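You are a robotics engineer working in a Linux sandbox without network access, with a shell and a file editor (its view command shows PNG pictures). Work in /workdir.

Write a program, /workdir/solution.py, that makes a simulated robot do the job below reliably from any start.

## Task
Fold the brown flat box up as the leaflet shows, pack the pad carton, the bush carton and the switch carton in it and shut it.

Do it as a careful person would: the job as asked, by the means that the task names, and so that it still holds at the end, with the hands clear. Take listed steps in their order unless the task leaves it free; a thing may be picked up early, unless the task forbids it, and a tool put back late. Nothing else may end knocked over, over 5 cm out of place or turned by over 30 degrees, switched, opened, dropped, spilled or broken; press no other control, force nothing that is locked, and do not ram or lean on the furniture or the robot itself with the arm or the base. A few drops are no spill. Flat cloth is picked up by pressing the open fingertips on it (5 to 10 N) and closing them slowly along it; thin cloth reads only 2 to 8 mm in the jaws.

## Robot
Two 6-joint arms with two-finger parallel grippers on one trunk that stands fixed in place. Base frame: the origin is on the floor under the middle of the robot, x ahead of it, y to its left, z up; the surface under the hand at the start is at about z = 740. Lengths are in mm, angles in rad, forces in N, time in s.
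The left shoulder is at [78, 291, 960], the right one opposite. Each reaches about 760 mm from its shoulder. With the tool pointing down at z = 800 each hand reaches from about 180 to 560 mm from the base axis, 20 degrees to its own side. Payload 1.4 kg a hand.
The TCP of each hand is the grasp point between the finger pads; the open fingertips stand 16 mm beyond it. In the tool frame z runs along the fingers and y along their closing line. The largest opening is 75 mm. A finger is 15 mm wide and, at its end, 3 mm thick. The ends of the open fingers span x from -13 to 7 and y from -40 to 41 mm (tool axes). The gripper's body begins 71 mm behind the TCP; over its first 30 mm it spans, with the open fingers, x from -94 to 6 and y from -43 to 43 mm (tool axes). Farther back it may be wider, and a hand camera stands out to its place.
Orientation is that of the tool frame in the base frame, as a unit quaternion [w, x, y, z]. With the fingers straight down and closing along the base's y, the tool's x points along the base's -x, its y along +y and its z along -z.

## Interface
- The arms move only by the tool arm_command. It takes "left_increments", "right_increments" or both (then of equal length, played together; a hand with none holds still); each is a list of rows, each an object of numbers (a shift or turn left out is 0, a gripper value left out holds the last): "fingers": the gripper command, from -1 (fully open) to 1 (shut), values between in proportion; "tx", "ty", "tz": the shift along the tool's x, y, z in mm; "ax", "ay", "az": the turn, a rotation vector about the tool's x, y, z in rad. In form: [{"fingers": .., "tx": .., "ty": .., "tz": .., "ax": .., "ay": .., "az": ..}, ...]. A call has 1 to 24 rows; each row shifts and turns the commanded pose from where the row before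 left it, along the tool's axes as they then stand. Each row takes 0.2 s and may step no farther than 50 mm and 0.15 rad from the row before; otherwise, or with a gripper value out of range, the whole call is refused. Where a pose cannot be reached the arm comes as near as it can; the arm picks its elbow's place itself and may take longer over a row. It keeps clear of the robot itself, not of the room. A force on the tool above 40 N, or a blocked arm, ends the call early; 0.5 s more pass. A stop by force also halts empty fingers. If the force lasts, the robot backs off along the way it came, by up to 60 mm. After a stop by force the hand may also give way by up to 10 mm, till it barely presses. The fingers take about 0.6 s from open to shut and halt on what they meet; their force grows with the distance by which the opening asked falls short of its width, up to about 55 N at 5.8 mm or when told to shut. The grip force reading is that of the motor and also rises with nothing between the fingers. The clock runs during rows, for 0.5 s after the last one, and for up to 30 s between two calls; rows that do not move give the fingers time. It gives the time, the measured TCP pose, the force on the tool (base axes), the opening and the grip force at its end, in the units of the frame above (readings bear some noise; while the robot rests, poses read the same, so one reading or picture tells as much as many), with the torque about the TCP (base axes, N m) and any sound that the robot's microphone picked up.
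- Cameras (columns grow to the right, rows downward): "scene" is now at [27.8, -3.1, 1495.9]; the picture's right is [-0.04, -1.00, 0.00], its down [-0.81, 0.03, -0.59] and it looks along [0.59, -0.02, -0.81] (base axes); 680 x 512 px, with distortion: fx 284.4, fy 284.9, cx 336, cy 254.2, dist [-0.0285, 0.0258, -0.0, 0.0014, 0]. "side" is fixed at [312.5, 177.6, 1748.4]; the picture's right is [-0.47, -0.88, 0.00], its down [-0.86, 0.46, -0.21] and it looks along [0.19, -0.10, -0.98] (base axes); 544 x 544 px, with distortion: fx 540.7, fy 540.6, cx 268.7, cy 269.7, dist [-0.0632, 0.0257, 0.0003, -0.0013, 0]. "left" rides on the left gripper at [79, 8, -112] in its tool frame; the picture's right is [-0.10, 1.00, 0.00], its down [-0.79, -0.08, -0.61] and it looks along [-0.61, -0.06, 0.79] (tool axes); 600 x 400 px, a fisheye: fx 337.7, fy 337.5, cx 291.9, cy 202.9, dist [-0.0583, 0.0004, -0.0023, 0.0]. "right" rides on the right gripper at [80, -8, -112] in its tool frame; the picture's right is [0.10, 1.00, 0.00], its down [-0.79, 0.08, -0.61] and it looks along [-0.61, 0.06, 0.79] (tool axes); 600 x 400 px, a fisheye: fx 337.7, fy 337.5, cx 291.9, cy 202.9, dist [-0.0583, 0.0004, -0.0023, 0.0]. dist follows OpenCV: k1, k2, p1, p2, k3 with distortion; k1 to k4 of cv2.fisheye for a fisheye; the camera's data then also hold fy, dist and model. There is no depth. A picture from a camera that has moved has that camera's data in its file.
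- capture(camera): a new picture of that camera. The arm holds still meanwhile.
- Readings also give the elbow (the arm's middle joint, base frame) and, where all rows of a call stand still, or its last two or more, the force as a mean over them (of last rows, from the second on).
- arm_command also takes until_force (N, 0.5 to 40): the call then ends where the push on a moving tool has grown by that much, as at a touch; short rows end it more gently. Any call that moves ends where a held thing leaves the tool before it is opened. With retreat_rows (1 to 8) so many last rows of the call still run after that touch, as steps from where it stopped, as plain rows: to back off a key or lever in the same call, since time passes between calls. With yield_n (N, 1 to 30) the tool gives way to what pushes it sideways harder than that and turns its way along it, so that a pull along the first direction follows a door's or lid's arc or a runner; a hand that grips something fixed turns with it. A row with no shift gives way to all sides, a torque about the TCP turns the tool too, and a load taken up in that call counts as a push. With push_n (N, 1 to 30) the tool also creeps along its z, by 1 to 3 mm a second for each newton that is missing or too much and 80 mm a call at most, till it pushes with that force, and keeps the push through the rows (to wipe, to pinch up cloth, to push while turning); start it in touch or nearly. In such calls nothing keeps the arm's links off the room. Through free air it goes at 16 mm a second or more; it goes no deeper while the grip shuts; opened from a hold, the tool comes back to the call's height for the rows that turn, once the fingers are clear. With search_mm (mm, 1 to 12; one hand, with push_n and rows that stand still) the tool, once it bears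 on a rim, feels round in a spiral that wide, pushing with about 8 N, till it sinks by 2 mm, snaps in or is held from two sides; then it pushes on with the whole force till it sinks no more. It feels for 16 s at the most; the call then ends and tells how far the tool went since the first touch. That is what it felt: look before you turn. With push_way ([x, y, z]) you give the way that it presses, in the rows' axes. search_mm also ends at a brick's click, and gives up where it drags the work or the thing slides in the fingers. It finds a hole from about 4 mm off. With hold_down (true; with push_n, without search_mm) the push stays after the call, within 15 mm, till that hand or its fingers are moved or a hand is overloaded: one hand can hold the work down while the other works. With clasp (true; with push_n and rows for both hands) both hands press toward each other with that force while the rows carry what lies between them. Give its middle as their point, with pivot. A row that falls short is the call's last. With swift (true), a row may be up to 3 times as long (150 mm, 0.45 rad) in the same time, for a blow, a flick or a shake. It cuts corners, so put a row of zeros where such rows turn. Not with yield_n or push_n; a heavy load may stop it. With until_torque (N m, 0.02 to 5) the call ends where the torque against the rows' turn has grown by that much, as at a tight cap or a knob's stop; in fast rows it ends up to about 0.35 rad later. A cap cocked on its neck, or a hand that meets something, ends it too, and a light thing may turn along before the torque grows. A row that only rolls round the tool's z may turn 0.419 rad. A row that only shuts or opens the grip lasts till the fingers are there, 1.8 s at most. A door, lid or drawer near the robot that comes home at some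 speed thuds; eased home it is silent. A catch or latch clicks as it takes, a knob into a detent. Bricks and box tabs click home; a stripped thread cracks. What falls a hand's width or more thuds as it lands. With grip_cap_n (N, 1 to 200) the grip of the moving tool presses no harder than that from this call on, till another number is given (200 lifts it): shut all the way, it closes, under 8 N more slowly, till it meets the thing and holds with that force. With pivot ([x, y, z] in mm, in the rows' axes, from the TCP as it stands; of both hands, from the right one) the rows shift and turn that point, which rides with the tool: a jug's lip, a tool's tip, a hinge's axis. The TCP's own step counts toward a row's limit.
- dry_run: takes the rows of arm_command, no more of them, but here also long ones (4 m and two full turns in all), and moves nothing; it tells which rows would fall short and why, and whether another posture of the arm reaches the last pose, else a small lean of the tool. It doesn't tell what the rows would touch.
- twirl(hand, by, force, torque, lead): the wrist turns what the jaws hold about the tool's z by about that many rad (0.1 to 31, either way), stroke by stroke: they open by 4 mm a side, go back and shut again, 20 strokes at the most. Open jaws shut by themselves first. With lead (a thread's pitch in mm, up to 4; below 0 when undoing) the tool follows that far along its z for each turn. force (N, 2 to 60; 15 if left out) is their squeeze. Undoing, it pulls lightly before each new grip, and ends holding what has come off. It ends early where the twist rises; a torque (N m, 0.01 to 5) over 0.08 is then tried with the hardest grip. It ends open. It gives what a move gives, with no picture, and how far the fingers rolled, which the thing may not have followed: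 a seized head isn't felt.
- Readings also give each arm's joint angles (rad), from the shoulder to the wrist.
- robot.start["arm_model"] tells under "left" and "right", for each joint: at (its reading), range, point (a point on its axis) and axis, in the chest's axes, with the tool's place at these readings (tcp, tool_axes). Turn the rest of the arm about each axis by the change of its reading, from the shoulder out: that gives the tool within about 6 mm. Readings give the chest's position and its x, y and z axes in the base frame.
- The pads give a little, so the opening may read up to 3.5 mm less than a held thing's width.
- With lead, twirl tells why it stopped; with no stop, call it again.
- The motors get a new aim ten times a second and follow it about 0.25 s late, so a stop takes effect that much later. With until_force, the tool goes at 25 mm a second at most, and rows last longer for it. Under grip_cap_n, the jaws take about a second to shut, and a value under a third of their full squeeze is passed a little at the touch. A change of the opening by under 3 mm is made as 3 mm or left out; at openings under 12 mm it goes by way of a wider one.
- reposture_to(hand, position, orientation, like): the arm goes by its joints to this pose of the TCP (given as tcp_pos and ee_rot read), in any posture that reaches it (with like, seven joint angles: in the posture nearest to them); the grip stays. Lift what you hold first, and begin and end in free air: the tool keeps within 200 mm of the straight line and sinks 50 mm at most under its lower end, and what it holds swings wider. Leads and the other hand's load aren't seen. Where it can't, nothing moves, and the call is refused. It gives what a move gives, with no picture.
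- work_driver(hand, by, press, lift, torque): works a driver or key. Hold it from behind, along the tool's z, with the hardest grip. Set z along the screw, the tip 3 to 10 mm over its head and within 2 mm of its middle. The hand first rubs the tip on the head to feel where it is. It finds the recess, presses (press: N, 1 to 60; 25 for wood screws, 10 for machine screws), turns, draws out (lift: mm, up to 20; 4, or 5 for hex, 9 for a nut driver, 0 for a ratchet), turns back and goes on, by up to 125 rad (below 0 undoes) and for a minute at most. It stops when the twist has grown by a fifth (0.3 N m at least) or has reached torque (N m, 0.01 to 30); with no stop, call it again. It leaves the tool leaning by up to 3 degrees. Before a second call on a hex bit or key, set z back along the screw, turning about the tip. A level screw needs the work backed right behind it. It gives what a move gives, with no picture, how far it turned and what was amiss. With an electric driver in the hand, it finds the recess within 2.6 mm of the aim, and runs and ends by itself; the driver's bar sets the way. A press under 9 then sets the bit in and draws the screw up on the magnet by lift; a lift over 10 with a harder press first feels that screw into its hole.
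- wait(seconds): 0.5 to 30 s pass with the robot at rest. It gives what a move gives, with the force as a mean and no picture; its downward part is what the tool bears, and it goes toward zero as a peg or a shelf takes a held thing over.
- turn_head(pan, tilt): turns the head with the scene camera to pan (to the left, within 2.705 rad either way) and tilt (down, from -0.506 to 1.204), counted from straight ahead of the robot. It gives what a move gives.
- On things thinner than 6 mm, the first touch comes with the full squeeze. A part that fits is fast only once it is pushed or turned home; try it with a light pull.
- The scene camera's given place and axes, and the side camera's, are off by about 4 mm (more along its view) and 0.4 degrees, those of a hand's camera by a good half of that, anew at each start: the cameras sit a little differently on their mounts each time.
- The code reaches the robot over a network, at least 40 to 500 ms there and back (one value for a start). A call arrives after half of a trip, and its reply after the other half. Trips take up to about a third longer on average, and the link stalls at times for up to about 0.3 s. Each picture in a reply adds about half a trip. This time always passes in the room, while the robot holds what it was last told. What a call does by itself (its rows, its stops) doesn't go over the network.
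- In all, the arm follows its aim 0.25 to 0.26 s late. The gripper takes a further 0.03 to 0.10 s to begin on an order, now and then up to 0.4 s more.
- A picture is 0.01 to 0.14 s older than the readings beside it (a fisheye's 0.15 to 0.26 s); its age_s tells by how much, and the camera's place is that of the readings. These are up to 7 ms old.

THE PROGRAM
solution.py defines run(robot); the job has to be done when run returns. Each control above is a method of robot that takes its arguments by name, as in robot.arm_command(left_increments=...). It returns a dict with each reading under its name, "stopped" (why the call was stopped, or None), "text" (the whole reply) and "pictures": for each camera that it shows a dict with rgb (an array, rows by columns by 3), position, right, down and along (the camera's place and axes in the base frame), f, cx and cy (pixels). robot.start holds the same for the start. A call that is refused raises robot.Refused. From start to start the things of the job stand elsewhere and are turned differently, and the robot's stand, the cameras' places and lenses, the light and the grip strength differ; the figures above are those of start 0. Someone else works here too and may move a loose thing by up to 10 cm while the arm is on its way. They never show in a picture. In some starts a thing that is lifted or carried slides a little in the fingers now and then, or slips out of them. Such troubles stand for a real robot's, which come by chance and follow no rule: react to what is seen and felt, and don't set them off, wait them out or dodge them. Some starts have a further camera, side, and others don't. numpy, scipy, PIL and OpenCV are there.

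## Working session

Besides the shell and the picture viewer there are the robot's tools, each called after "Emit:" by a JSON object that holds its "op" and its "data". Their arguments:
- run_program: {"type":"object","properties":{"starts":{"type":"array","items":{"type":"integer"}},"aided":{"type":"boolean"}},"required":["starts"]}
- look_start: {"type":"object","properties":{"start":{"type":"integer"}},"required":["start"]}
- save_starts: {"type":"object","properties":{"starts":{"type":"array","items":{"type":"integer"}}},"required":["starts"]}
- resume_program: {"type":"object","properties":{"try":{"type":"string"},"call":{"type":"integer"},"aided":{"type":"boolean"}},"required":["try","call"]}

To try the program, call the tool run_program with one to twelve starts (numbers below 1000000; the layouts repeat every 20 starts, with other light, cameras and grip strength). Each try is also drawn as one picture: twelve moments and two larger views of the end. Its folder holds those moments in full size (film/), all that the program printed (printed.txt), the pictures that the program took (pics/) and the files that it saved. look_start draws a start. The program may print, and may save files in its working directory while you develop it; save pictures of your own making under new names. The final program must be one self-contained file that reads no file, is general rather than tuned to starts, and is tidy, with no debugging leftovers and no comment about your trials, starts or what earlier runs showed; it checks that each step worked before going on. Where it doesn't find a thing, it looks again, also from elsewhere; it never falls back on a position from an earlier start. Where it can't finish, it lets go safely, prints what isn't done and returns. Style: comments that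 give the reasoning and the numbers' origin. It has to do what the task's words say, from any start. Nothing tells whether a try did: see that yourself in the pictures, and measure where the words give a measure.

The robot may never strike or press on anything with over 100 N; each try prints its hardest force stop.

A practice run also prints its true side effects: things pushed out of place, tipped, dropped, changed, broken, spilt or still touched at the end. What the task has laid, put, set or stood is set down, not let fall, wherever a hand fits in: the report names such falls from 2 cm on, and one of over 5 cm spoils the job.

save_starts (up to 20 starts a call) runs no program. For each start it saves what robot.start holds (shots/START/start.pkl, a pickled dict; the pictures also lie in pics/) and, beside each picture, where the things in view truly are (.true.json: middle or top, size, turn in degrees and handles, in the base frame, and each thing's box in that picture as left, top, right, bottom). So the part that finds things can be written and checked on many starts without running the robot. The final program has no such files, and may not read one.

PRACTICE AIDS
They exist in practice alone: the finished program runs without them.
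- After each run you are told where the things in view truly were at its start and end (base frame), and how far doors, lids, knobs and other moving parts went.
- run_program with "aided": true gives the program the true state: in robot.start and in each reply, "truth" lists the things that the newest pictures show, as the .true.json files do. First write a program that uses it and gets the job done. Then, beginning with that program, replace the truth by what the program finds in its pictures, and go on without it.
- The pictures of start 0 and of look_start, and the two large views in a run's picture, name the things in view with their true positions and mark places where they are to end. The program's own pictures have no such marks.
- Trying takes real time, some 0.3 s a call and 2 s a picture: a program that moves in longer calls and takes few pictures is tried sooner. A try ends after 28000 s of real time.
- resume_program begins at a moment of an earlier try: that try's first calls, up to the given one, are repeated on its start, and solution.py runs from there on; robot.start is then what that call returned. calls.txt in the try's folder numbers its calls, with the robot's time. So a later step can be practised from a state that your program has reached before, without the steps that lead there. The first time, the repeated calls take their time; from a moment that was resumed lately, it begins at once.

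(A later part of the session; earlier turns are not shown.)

```bash
cd /workdir && cat src/a_head.py src/b_camera.py src/c_box.py
```

```text
"""Folds the flat service kit box, packs the three cartons and shuts the lid."""
import re
from dataclasses import dataclass

import cv2
import numpy as np
from scipy.ndimage import map_coordinates
from scipy.spatial.transform import Rotation

DEG = np.pi / 180
UP = np.array([0.0, 0.0, 1.0])
ZERO = np.zeros(3)
TABLE = 740.0  # height of the bench top, from the task; the arms' calibration takes up the rest


class Trouble(Exception):
    """A step went wrong in a way that looking again and retrying may mend."""


def vec(*values):
    return np.array(values, float)


def unit(v):
    return v / np.linalg.norm(v)


def rot(v):
    """The rotation matrix of a rotation vector."""
    return cv2.Rodrigues(np.asarray(v, float))[0]


def rotvec(matrix):
    return Rotation.from_matrix(matrix).as_rotvec()


def skew(v):
    return np.array([[0, -v[2], v[1]], [v[2], 0, -v[0]], [-v[1], v[0], 0]])


def nearest_rotation(matrix):
    u, _, v = np.linalg.svd(matrix)
    return u @ v


def wrap(angle):
    return (angle + np.pi) % (2 * np.pi) - np.pi


# ---------------------------------------------------------------- pictures

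class Picture:
    """One picture with its lens and its camera's place."""

    def __init__(self, data):
        self.rgb = np.asarray(data["rgb"])
        self.position = vec(*data["position"])
        self.axes = nearest_rotation(np.array([data["right"], data["down"], data["along"]], float).T)
        self.focal = vec(data["f"], data.get("fy", data["f"]))
        self.centre = vec(data["cx"], data["cy"])
        self.dist = vec(*data.get("dist", [0] * 5))
        self.fisheye = data.get("model") == "fisheye"
        colour = cv2.GaussianBlur(self.rgb.astype("f4"), (0, 0), 0.8)
        self.light = colour.mean(-1)
        # Red minus blue over the sum: about 0.17 higher on card than on the bench, in light or shade.
        self.brown = (colour[..., 0] - colour[..., 2]) / (colour.sum(-1) + 10)
        # The black hands hide things. Dark lines under 5 px are only the card's own cut edges.
        dark = (self.light < 0.45 * np.percentile(self.light, 85)).astype("u1")
        dark = cv2.morphologyEx(dark, cv2.MORPH_OPEN, np.ones((5, 5)))
        self.hidden = cv2.dilate(dark, np.ones((7, 7)))

    def project(self, points):
        x, y, z = np.moveaxis((points - self.position) @ self.axes, -1, 0)
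        k = self.dist
        if self.fisheye:
            r = np.hypot(x, y) + 1e-9
            t = np.minimum(np.arctan2(r, z), 1.5)
            gain = t * np.polyval([k[3], k[2], k[1], k[0], 1], t * t) / r
            u, v = x * gain, y * gain
        else:
            z = np.maximum(z, 0.4 * np.hypot(x, y) + 1e-9)
            x, y = x / z, y / z
            r2 = x * x + y * y
            gain = np.polyval([k[4], k[1], k[0], 1], r2)
            u = x * gain + 2 * k[2] * x * y + k[3] * (r2 + 2 * x * x)
            v = y * gain + 2 * k[3] * x * y + k[2] * (r2 + 2 * y * y)
        return np.stack([u, v], -1) * self.focal + self.centre

    @staticmethod
    def sample(image, pixels, outside=np.nan, order=1):
        return map_coordinates(image, [pixels[..., 1], pixels[..., 0]], order=order, cval=outside)

    def shows(self, pixels):
        return self.sample(self.hidden, pixels, 1, 0) == 0

    def from_above(self, corner, shape, step, height):
        """The picture laid onto a level plane: row i, column j is corner + step * (i, j)."""
        i, j = np.indices(shape)
        points = np.stack([corner[0] + step * i, corner[1] + step * j, np.full(shape, height)], -1)
        pixels = self.project(points).astype("f4")
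        return cv2.remap(self.rgb, pixels, None, cv2.INTER_LINEAR).astype("f4")



    def finger_end(self, near):
        """The pixel of a black finger's end, which points up in its hand's pictures, or None."""
        corner = np.round(near).astype(int) - 18
        patch = self.light[corner[1]:corner[1] + 40, corner[0]:corner[0] + 37]
        patch = cv2.resize(patch, None, fx=4, fy=4, interpolation=cv2.INTER_CUBIC)
        finger, behind = np.percentile(patch[-20:], 10), np.median(patch[:40])
        _, labels = cv2.connectedComponents((patch < (finger + behind) / 2).astype("u1"))
        rows, columns = np.nonzero(labels == labels[-1, patch[-1].argmin()])
        if behind < 1.6 * finger or rows.min() < 4 or np.ptp(columns[rows < rows.min() + 16]) > 48:
            return None
        return corner + (vec(columns[rows < rows.min() + 8].mean(), rows.min()) - 1.5) / 4
# ---------------------------------------------------------------- the box

def both_halves(half):
    return half + [(-x, y) for x, y in half[::-1]]


def box_panels():
    """name: (parent, a point on the crease, the crease's axis, outline, all as the blank lies flat).

    Box axes: origin under the middle of the base, y toward the lid, z up. The sizes are the
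    blank's, measured in rectified pictures. A positive turn about the axis folds a panel inward.
    """
    panels = {
        "base": (None, None, None, both_halves([(101.5, -71.5), (101.5, 71.5)])),
        "front": ("base", (0, -71.5), (-1, 0), both_halves([(101.5, -122.5), (101.5, -71.5)])),
        "top": ("front", (0, -122.5), (-1, 0), both_halves([(99, -129.8), (99, -122.5)])),
        "inner": ("top", (0, -129.8), (-1, 0), both_halves([(95, -177.5), (98.5, -129.8)])),
        "back": ("base", (0, 71.5), (1, 0), both_halves([(100.5, 71.5), (100.5, 122.5)])),
        "lid": ("back", (0, 122.5), (1, 0), both_halves([(97, 122.5), (97, 255.5)])),
        "flap": ("lid", (0, 255.5), (1, 0), both_halves([(92, 255.5), (80, 298)])),
    }
    side = np.array([(101.5, -68), (152.4, -68), (152.4, 68), (101.5, 68)])
    ear = np.array([(103.5, 68), (150.5, 68), (150.5, 109), (140, 127), (103.5, 127)])
    wing = np.array([(97, 129), (107, 132), (116, 139), (126, 151), (140, 177), (140, 232), (97, 249)])
    for sx in (1, -1):
        panels["side", sx] = ("base", (101.5 * sx, 0), (0, -sx), side * (sx, 1))
        panels["wing", sx] = ("lid", (97 * sx, 0), (0, -sx), wing * (sx, 1))
        for sy in (1, -1):
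            panels["ear", sx, sy] = (("side", sx), (0, 68 * sy), (sy, 0), ear * (sx, sy))
    return panels


CARD = 3.0
PANELS = box_panels()
NAMES = list(PANELS)
CREASES = NAMES[1:]
TABS = [np.array([(38, -177.5), (42, -180), (70, -180), (74, -177.5)]) * (sx, 1) for sx in (1, -1)]


def lineage(name):
    return [] if name == "base" else [name] + lineage(PANELS[name][0])


def anticlockwise(outline):
    outline = np.array(outline, float)
    return outline if cv2.contourArea(outline.astype("f4"), True) > 0 else outline[::-1]


OUTLINES = [(name, anticlockwise(PANELS[name][3])) for name in NAMES]
OUTLINES += [("inner", anticlockwise(tab)) for tab in TABS]


def edge_samples(step=4.0):
    """Points along all outlines, with the way along the edge, the way out and the panel's number."""
    rows = []
    for name, outline in OUTLINES:
        for a, b in zip(outline, np.roll(outline, -1, 0)):
            length = np.linalg.norm(b - a)
            along = (b - a) / length
            for s in np.linspace(3, length - 3, int(length / step)) if length > 9 else []:
                rows.append([*(a + s * along), 0, *along, 0, along[1], -along[0], 0, NAMES.index(name)])
    rows = np.array(rows)
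    return rows[:, :3], rows[:, 3:6], rows[:, 6:9], rows[:, 9].astype(int)


EDGE_AT, EDGE_ALONG, EDGE_OUT, EDGE_PANEL = edge_samples()
MOVED_BY = np.array([[crease in lineage(name) for crease in CREASES] for name in NAMES])


class Shape:
    """The box at one place, with one set of crease angles."""

    def __init__(self, values):
        self.origin = vec(values[0], values[1], TABLE)
        self.axes = rot(UP * values[2])
        self.frames = {"base": (self.origin + UP * CARD / 2, self.axes)}
        self.hinges = []
        for name, angle in zip(CREASES, values[3:]):
            parent, point, axis, _ = PANELS[name]
            shift, axes = self.frames[parent]
            point, axis = vec(*point, 0), vec(*axis, 0)
            turn = rot(axis * angle)
            self.frames[name] = (shift + axes @ (point - turn @ point), axes @ turn)
            self.hinges.append((shift + axes @ point, axes @ axis))

    def edges(self):
        """The edge samples in the room: place on the card's middle plane, along, out, face normal."""
        shift = np.array([self.frames[name][0] for name in NAMES])[EDGE_PANEL]
        axes = np.array([self.frames[name][1] for name in NAMES])[EDGE_PANEL]
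        at, along, out = (np.einsum("nij,nj->ni", axes, v) for v in (EDGE_AT, EDGE_ALONG, EDGE_OUT))
        return shift + at, along, out, axes[:, :, 2]

    def covers(self, eye, points, margin=0.0):
        """For each point, the share of the way from the eye at which card is first met (or inf)."""
        first = np.full(len(points), np.inf)
        for name, outline in OUTLINES:
            shift, axes = self.frames[name]
            start, ways = (eye - shift) @ axes, (points - eye) @ axes
            sides = np.roll(outline, -1, 0) - outline
            normals = np.c_[sides[:, 1], -sides[:, 0]] / np.linalg.norm(sides, axis=1)[:, None]
            limits = np.r_[(normals * outline).sum(1) + margin, CARD / 2 + margin, CARD / 2 + margin]
            normals = np.vstack([np.c_[normals, np.zeros(len(normals))], UP, -UP])
            rate = ways @ normals.T + 1e-12
            share = (limits - normals @ start) / rate
            enter = np.where(rate < 0, share, 0).max(1)
            leave = np.where(rate > 0, share, np.inf).min(1)
            first = np.where(enter < leave, np.minimum(first, enter), first)
        return first

    def motion(self, points, panels, gradient):
        """How gradient . point changes with the box's place and its crease angles."""
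        columns = [gradient[:, 0], gradient[:, 1], np.cross(points - self.origin, gradient)[:, 2]]
        for k, (point, axis) in enumerate(self.hinges):
            columns.append(np.cross(points - point, gradient) @ axis * MOVED_BY[panels, k])
        return np.stack(columns, 1)


def image_normals(picture, points, along):
    pixels = picture.project(points)
    tangent = picture.project(points + along) - pixels
    length = np.linalg.norm(tangent, axis=1, keepdims=True) + 1e-9
    return pixels, tangent[:, ::-1] * (1, -1) / length


def pixel_gradient(picture, points, normals):
    """Pixels across the edge for each millimetre that its point moves."""
    pixels = picture.project(points)
    return np.stack([((picture.project(points + e) - pixels) * normals).sum(1) for e in np.eye(3)], 1)


def silhouette(shape, picture):
    """The edge samples where card should stand against something else, and the way out there."""
    at, along, out, face = shape.edges()
    across = np.cross(along, at - picture.position)
    across /= np.linalg.norm(across, axis=1, keepdims=True) + 1e-9
    found = []
    for sign in (1, -1):
        way = sign * across
        # Of the cut edge's two rims, the one farther out in the picture makes the outline.
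        rim = at + face * np.sign((face * way).sum(1))[:, None] * CARD / 2
        clear = (out * way).sum(1) > -0.15
        for gap in (0.8, 4.0):
            clear[clear] = np.isinf(shape.covers(picture.position, (rim + gap * way)[clear]))
        found.append((rim[clear], along[clear], way[clear], EDGE_PANEL[clear]))
    rim, along, way, panels = (np.concatenate(part) for part in zip(*found))
    pixels, normals = image_normals(picture, rim, along)
    normals *= np.sign(((picture.project(rim + way) - pixels) * normals).sum(1))[:, None]
    return rim, panels, pixels, normals


def find_edges(picture, pixels, normals, reach):
    """Searches across each expected edge for the step from card to bench. Gives found, offset."""
    offsets = np.arange(-reach.max() - 3, reach.max() + 3.1, 0.5)
    line = pixels[:, None] + normals[:, None] * offsets[None, :, None]
    brown = np.where(picture.shows(line), picture.sample(picture.brown, line), np.nan)
    step = np.nan_to_num(brown[:, :-6] - brown[:, 6:], nan=-1)
    offsets = offsets[3:-3]
    nearness = np.abs(offsets) / reach[:, None]
    best = np.where(nearness < 1, step * (1 - 0.3 * nearness), -1).argmax(1).clip(1, len(offsets) - 2)
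    before, peak, after = (step[np.arange(len(best)), best + k] for k in (-1, 0, 1))
    found = (peak > 0.04) & (before > 0) & (after > 0) & (peak >= np.maximum(before, after))
    fine = 0.25 * (before - after) / np.minimum(before - 2 * peak + after, -1e-6)
    return found, offsets[best] + fine.clip(-0.5, 0.5)
```

```bash
cd /workdir && cat src/d_belief.py src/e_arm.py src/f_find.py src/g_cell.py
```

```text
# ---------------------------------------------------------------- what is known

# The spread of each arm's errors before it has seen anything (the task gives some millimetres and
# 2 to 6 degrees in all): joint zeros, camera mount, sag per N m, the arm's foot, joint gains.
ARM_SPREAD = np.r_[[0.04] * 6, [3.5] * 3, [0.005] * 3, [0.02] * 4, [10] * 3, [0.05] * 3, [0.03] * 6]
HEAD_SPREAD = vec(5, 5, 8, 0.01, 0.01, 0.01)
# What these errors leave unexplained from one picture to the next (play in the gears).
PLAY = vec(0.8, 0.8, 0.8, 0.004, 0.004, 0.004)
BOX = slice(0, 3 + len(CREASES))
HEAD = slice(BOX.stop, BOX.stop + 6)
ARMS = {"left": slice(HEAD.stop, HEAD.stop + len(ARM_SPREAD))}
ARMS["right"] = slice(ARMS["left"].stop, ARMS["left"].stop + len(ARM_SPREAD))


class Belief:
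    """A Kalman filter over the box's place and creases and the errors of the head and the arms.

    The box is the one gauge that all cameras see, so each picture of it both finds the box and
    tells where the hand that took it truly is.
    """

    def __init__(self):
        spread = np.r_[10, 10, 0.05, [0.003] * len(CREASES), HEAD_SPREAD, ARM_SPREAD, ARM_SPREAD]
        self.mean = np.zeros(len(spread))
        self.cov = np.diag(spread ** 2)

    def shape(self):
        return Shape(self.mean[BOX])

    def angle(self, crease):
        return self.mean[3 + CREASES.index(crease)] / DEG

    def expect(self, crease, angle, spread):
        """After a fold: the crease should now stand at this angle, give or take spread (degrees)."""
        k = 3 + CREASES.index(crease)
        self.cov[k, :] = self.cov[:, k] = 0
        self.mean[k], self.cov[k, k] = angle * DEG, (spread * DEG) ** 2

    def shaken(self, shift, turn):
        """The box may have slid by about so many millimetres and degrees."""
        self.cov[:3, :3] += np.diag(vec(shift, shift, turn * DEG) ** 2)

    def measure(self, block, jacobian, values, spread):
        """Takes in that jacobian times a block of the state gives these values."""
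        gain = self.cov[:, block] @ jacobian.T
        gain = gain @ np.linalg.inv(jacobian @ gain[block] + np.eye(len(values)) * spread ** 2)
        self.mean = self.mean + gain @ (values - jacobian @ self.mean[block])
        self.cov = self.cov - gain @ jacobian @ self.cov[block]

    def observe(self, picture, block, errors, pivot):
        """Fits the box's outline in a picture and corrects the picture's camera.

        errors maps the state's block to the camera's shift and turn about pivot. Gives the
        number of outline samples that fit, and of those that should have been seen.
        """
        size = len(self.mean)
        to_camera = np.c_[np.zeros((6, size)), np.eye(6)]
        to_camera[:, block] = errors
        prior = np.r_[self.mean, np.zeros(6)]
        cov = np.diag(np.r_[np.zeros(size), PLAY ** 2])
        cov[:size, :size] = self.cov
        information = np.linalg.inv(cov)
        position, axes = picture.position, picture.axes

        def place_camera(state):
            error = to_camera @ state
            picture.position = pivot + error[:3] + rot(error[3:]) @ (position - pivot)
            picture.axes = rot(error[3:]) @ axes
            return pivot + error[:3]

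        state, posterior = prior, information
        for limit in (45, 30, 18, 10, 6, 4, 3):
            centre, shape = place_camera(state), Shape(state[BOX])
            points, panels, pixels, normals = silhouette(shape, picture)
            gradient = pixel_gradient(picture, points, normals)
            jacobian = -np.c_[gradient, np.cross(points - centre, gradient)] @ to_camera
            jacobian[:, BOX] = shape.motion(points, panels, gradient)
            seen = picture.shows(pixels) & picture.shows(pixels + 3 * normals)
            if seen.sum() < 10:
                break
            doubt = np.sqrt(((jacobian @ cov) * jacobian).sum(1))
            reach = np.minimum(3 * doubt + 3, limit)
            found, offset = find_edges(picture, pixels, normals, reach)
            jacobian, offset, width = jacobian[found], offset[found], np.maximum(reach[found] / 4, 1)
            change = np.zeros(len(state))
            for _ in range(4):
                # Neighbouring samples share their errors, so each counts as if 1.5 px or more off.
                weight = (1 + ((offset - jacobian @ change) / width) ** 2) ** -2 / (1.5 * width) ** 2
                posterior = information + jacobian.T @ (jacobian * weight[:, None])
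                pull = jacobian.T @ (weight * offset) + information @ (prior - state)
                change = np.linalg.solve(posterior, pull)
            state = state + change
        else:
            good = int((np.abs(offset - jacobian @ change) < 1.2).sum())
            if good >= max(15, 0.4 * seen.sum()):
                place_camera(state)
                self.mean, self.cov = state[:size], np.linalg.inv(posterior)[:size, :size]
                return good, int(seen.sum())
        place_camera(prior)
        return 0, int(seen.sum())


# ---------------------------------------------------------------- the arms

JOINTS = [0, 1, 3, 4, 5, 6]  # the third of the seven readings is not a joint of this arm
# From the force read against the lag behind the command: each joint's stiffness (N m a rad), and
# the lag that its friction leaves (rad).
STIFFNESS = vec(70, 75, 75, 10, 10, 10)
FRICTION_LAG = vec(4, 9, 9, 9, 5, 7) / 1000
FLEX = 0.1  # under load the links bend by a further tenth of the joints' lag, which no reading shows
MID_POSTURE = vec(0.7, 0.6, 1.6, 0.9, 1.57, 0)
TIP = vec(0, 0, 15)  # the end of the shut fingers, in the tool's axes
FINGER_ENDS = np.array([(6.4, 39, 14.6), (6.4, -39, 14.6)])  # the open ends as the camera sees them
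ROW_TIME = 0.2


@dataclass
class Step:
    """Bring the tool's point to at, with these axes, this opening and this force on the work."""
    at: np.ndarray
    axes: np.ndarray
    point: np.ndarray = None
    opening: float = None
    force: np.ndarray = None
    speed: float = 150.0


class Arm:
    """One arm: its kinematics, its true place, and the rows that take it along a path."""

    def __init__(self, start, name, belief):
        self.name, self.belief = name, belief
        self.side = 1 if name == "left" else -1
        model = start["arm_model"][name]
        chest, axes = vec(*start["chest position"]), np.array(start["chest axes"]).T
        self.zero, self.limits = np.array(model["at"])[JOINTS], np.array(model["range"])[JOINTS]
        self.points = np.array(model["point"])[JOINTS] @ axes.T + chest
        self.joint_axes = np.array([unit(axes @ model["axis"][j]) for j in JOINTS])
        self.tool = axes @ model["tcp"] + chest, nearest_rotation(axes @ np.array(model["tool_axes"]).T)
        self.foot = self.points[0]
        self.read(start)
        self.restart()

    def read(self, reply):
        self.joints = np.array(reply[self.name + "_joint angles"])[JOINTS]
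        w, x, y, z = reply[self.name + "_ee_rot"]
        self.reading = vec(*reply[self.name + "_tcp_pos"]), Rotation.from_quat([x, y, z, w]).as_matrix()
        self.opening = reply[self.name + "_opening"]
        self.felt = vec(*reply[self.name + "_ft_force"])

    def restart(self):
        """At the start and after a stop, the commanded pose is the measured one."""
        self.command, self.commanded_joints = self.reading, self.joints
        self.goal_joints = self.joints
        self.force, self.lead, self.heading = ZERO, np.zeros(6), np.zeros(6)

    def chain(self, joints):
        """The tool's place and axes, a point on each joint's axis, and the tool's Jacobian."""
        turn, shift, points, axes = np.eye(3), ZERO, [], []
        for point, axis, angle in zip(self.points, self.joint_axes, joints - self.zero):
            points.append(turn @ point + shift)
            axes.append(turn @ axis)
            local = rot(axis * angle)
            shift, turn = shift + turn @ (point - local @ point), turn @ local
        at, points, axes = turn @ self.tool[0] + shift, np.array(points), np.array(axes)
        return at, turn @ self.tool[1], points, np.vstack([np.cross(axes, at - points).T, axes.T])

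    def solve(self, at, axes, joints=None):
        """Joints for a pose, and how far they stay from their limits (below 0: out of reach)."""
        if joints is None:
            bearing = np.arctan2(at[1] - self.foot[1], at[0] - self.foot[0])
            joints = np.r_[bearing * self.joint_axes[0, 2], MID_POSTURE[1:]]
        scale = vec(1, 1, 1, 200, 200, 200)
        for _ in range(60):
            now, now_axes, _, jacobian = self.chain(joints)
            error = np.r_[at - now, cv2.Rodrigues(axes @ now_axes.T)[0].ravel()] * scale
            if np.abs(error).max() < 0.02:
                return joints, min((joints - self.limits[:, 0]).min(), (self.limits[:, 1] - joints).min())
            jacobian = jacobian * scale[:, None]
            change = np.linalg.solve(jacobian.T @ jacobian + 25 * np.eye(6), jacobian.T @ error)
            joints = joints + change * min(1, 0.4 / np.abs(change).max())
        return joints, -1.0

    def errors(self, joints, camera=False):
        """How the tool (or its camera) is shifted and turned by each error of ARM_SPREAD."""
        at, axes, points, jacobian = self.chain(joints)
        # Rough link masses (kg) are enough: the fitted sag of each joint scales its torque.
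        loads = [(2, (points[1] + points[2]) / 2, 1.5), (3, (points[2] + points[3]) / 2, 1.0),
                 (4, points[4], 0.5), (5, points[5], 0.4), (6, at + axes @ (-35, 0, -100), 0.7)]
        torque = np.zeros(6)
        for count, centre, mass in loads:
            moments = np.cross(centre - points[:count], -UP * 9.81 * mass / 1000)
            torque[:count] += (moments * jacobian[3:, :count].T).sum(1)
        foot = np.eye(6)
        foot[:3, 3:] = -skew(at - self.foot)
        return np.hstack([jacobian, np.kron(np.eye(2), axes) * camera, (jacobian * torque)[:, 1:5],
                          foot, jacobian * (joints - MID_POSTURE)])

    def error(self, joints):
        return self.errors(joints) @ self.belief.mean[ARMS[self.name]]

    def see_fingers(self, picture):
        """The open fingers' ends in the hand's own picture show how its camera sits on its mount."""
        at, axes = self.reading
        ends = at + FINGER_ENDS @ axes.T
        expected = picture.project(ends)
        found = [picture.finger_end(pixel) for pixel in expected]
        if self.opening > 74 and all(pixel is not None for pixel in found):
            points = ends.repeat(2, 0)
            gradient = pixel_gradient(picture, points, np.tile(np.eye(2), (2, 1)))
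            mount = self.errors(self.joints, camera=True) - self.errors(self.joints)
            jacobian = -np.c_[gradient, np.cross(points - at, gradient)] @ mount
            self.belief.measure(ARMS[self.name], jacobian, (found - expected).ravel(), 1.0)

    def pose(self):
        """Where the tool truly is."""
        error = self.error(self.joints) - FLEX * self.chain(self.joints)[3] @ self.lead
        return self.reading[0] + error[:3], rot(error[3:]) @ self.reading[1]

    def goal(self):
        """Where the tool should truly be by now."""
        (at, axes), error = self.chain(self.goal_joints)[:2], self.error(self.goal_joints)
        return at + error[:3], rot(error[3:]) @ axes

    def where(self, point=TIP):
        at, axes = self.pose()
        return at + axes @ point

    def give(self, way, point=TIP):
        """How many millimetres the tool's point gives along a way for each newton along it."""
        _, axes, _, jacobian = self.chain(self.joints)
        return ((np.r_[way, np.cross(axes @ point, way)] @ jacobian) ** 2 / STIFFNESS).sum() / 1000

    def joints_for(self, at, axes):
        """The joint readings at which the tool truly has this pose."""
        error = self.error(self.solve(at, axes, self.goal_joints)[0])
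        joints, margin = self.solve(at - error[:3], rot(-error[3:]) @ axes, self.goal_joints)
        if margin < 0.01:
            raise Trouble(f"the {self.name} arm cannot reach {at.round()}")
        return joints

    def rows_to(self, joints, opening):
        """Rows that take the command to these joints, within a row's 50 mm and 0.15 rad."""
        at, axes = self.chain(joints)[:2]
        count = 1 + int(max(np.linalg.norm(at - self.command[0]) / 47,
                            np.linalg.norm(rotvec(self.command[1].T @ axes)) / 0.14))
        rows = []
        for between in np.linspace(self.commanded_joints, joints, count + 1)[1:]:
            at, axes = self.chain(between)[:2]
            move = np.r_[self.command[1].T @ (at - self.command[0]), rotvec(self.command[1].T @ axes)]
            rows.append(dict(zip(("tx", "ty", "tz", "ax", "ay", "az"), move.tolist())))
            if opening is not None:
                rows[-1]["fingers"] = float(np.clip(1 - opening / 37.5, -1, 1))
            self.command = at, axes
        self.commanded_joints = joints
        return rows

    def plan(self, step):
        """Rows for one step. The command leads the path by what force and friction will bend."""
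        self.step = step
        point = TIP if step.point is None else step.point
        force = ZERO if step.force is None else step.force
        start, start_axes = self.goal()
        start, start_force = start + start_axes @ point, self.force
        turn = rotvec(start_axes.T @ step.axes)
        stride = step.speed * ROW_TIME
        count = max(1, np.linalg.norm(step.at - start) / stride, np.linalg.norm(turn) / 0.1,
                    np.linalg.norm(force - start_force) / max(2, stride / 4))
        rows = []
        for share in np.linspace(0, 1, int(np.ceil(count - 0.05)) + 1)[1:]:
            axes = start_axes @ rot(turn * share)
            joints = self.joints_for(start + (step.at - start) * share - axes @ point, axes)
            self.force = start_force + (force - start_force) * share
            wrench = np.r_[self.force, np.cross(axes @ point, self.force)] / 1000
            lead = self.chain(joints)[3].T @ wrench / STIFFNESS
            # Friction opposes a joint's motion, or the growing load on one that stands still.
            loading = np.where(np.abs(lead) > np.abs(self.lead), lead - self.lead, 0)
            moving = joints - self.goal_joints
            drive = np.where(np.abs(moving) > 0.002, moving, moving + loading)
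            self.heading = np.clip(self.heading + drive / 0.002, -1, 1)
            self.goal_joints, self.lead = joints, lead
            rows += self.rows_to(joints + (1 + FLEX) * lead + FRICTION_LAG * self.heading, step.opening)
        return rows


def hand_axes(along, camera):
    """Tool axes with the fingers pointing along one vector and the camera on the side of another."""
    z = unit(along)
    x = unit(camera - z * (z @ camera))
    return np.array([x, np.cross(z, x), z]).T


def easy_axes(arm, at, tilt=0.0, roll=0.0):
    """The hand tilted away from its arm's foot, and rolled so that its camera goes outward."""
    away = unit((at - arm.foot) * (1, 1, 0))
    camera = rot(-UP * arm.side * roll * DEG) @ -away
    return rot(np.cross(away, UP) * tilt * DEG) @ hand_axes(-UP, camera)


# ---------------------------------------------------------------- finding things on the bench

MAP_CORNER, MAP_STEP, MAP_SHAPE = (-40.0, -760.0), 4.0, (230, 380)


def bench_colour(view):
    """The bench fills most of the view from above, and is its brightest wide grey."""
    middle = view[60:150, 70:310].reshape(-1, 3)
    light = middle.mean(1)
    brown = (middle[:, 0] - middle[:, 2]) / (middle.sum(1) + 10)
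    bright = light > 0.7 * np.percentile(light, 90)
    return np.median(middle[bright & (brown < np.percentile(brown[bright], 15) + 0.04)], 0)


def find_blank(picture):
    """The flat blank's place and turn in the head's picture, and the share of it that matches."""
    view = picture.from_above(MAP_CORNER, MAP_SHAPE, MAP_STEP, TABLE + CARD)
    view /= bench_colour(view)
    light = view.mean(-1)
    brown = (view[..., 0] - view[..., 2]) / (view.sum(-1) + 0.05)
    card = (brown > 0.08) & (brown < 0.3) & (light > 0.55)
    evidence = card.astype("f4") - ((brown < 0.05) & (light > 0.7))
    evidence = np.pad(evidence, 80)
    best = (-np.inf, None)
    for yaw in np.arange(0, 360, 3) * DEG:
        mask = np.zeros((161, 161), "u1")
        for _, outline in OUTLINES:
            corners = outline @ rot(UP * yaw)[:2, :2].T / MAP_STEP + 80
            cv2.fillConvexPoly(mask, (corners[:, ::-1] * 16).round().astype("i4"), 1, shift=4)
        # Card counts for the place inside the outline, and against it in a band around.
        template = 2.0 * mask - cv2.dilate(mask, np.ones((9, 9)))
        score = cv2.matchTemplate(evidence, template.astype("f4"), cv2.TM_CCORR) / np.abs(template).sum()
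        i, j = np.unravel_index(score.argmax(), score.shape)
        if score[i, j] > best[0]:
            best = (score[i, j], vec(MAP_CORNER[0] + MAP_STEP * i, MAP_CORNER[1] + MAP_STEP * j, yaw))
    return best[1], best[0]




# ---------------------------------------------------------------- the robot as a whole

class Cell:
    """The robot's controls, with both arms and the belief kept up to date."""

    def __init__(self, robot):
        self.robot, self.belief = robot, Belief()
        self.left, self.right = (Arm(robot.start, name, self.belief) for name in ("left", "right"))
        self.arms = (self.left, self.right)
        self.heard = ""

    def other(self, arm):
        return self.right if arm is self.left else self.left

    def read(self, reply):
        for arm in self.arms:
            arm.read(reply)
        self.heard += reply["text"]

    def move(self, paths, tries=6, **options):
        """Takes each arm along its steps, two arms step for step together."""
        before = [dict(vars(arm)) for arm in paths]
        rows, ends = {arm: [] for arm in paths}, []
        try:
            for steps in zip(*paths.values()):
                for arm, step in zip(paths, steps):
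                    rows[arm] += arm.plan(step)
                ends.append(max(map(len, rows.values())))
                for some in rows.values():
                    some += [{}] * (ends[-1] - len(some))
        except Trouble:
            for arm, state in zip(paths, before):
                vars(arm).update(state)
            raise
        for first in range(0, ends[-1], 24):
            chunk = {arm.name + "_increments": rows[arm][first:first + 24] for arm in paths}
            reply = self.robot.arm_command(**chunk, **options)
            self.read(reply)
            if not reply["stopped"] and "out of reach" not in reply["text"]:
                continue
            pressing = {arm: [arm.step] for arm in self.arms if arm not in paths and arm.force.any()}
            for arm in self.arms:
                arm.restart()
            # Card that slides between the fingers passes for a thing lost: press on and carry on.
            row = re.search(r"row (\d+).*held thing left", reply["stopped"] or "")
            if not row or not tries:
                raise Trouble(reply["stopped"] or "out of reach")
            if pressing:
                self.move(pressing, tries - 1)
            done = np.searchsorted(ends, first + int(row[1]))
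            return self.move({arm: steps[done:] for arm, steps in paths.items()}, tries - 1, **options)

    def go(self, arm, *steps, **options):
        self.move({arm: steps}, **options)

    def pause(self, seconds=0.5):
        self.read(self.robot.wait(seconds=seconds))

    def picture(self, camera):
        return Picture(self.robot.capture(camera=camera)["pictures"][camera])

    def look(self, arm=None):
        """A picture from the head or a hand, fitted to the box. Gives it, corrected, and the fit."""
        if arm is None:
            picture = self.picture("scene")
            view = HEAD, np.kron(np.eye(2), picture.axes), picture.position
        else:
            picture = self.picture(arm.name)
            arm.see_fingers(picture)
            view = ARMS[arm.name], arm.errors(arm.joints, camera=True), arm.reading[0]
        return picture, self.belief.observe(picture, *view)
```

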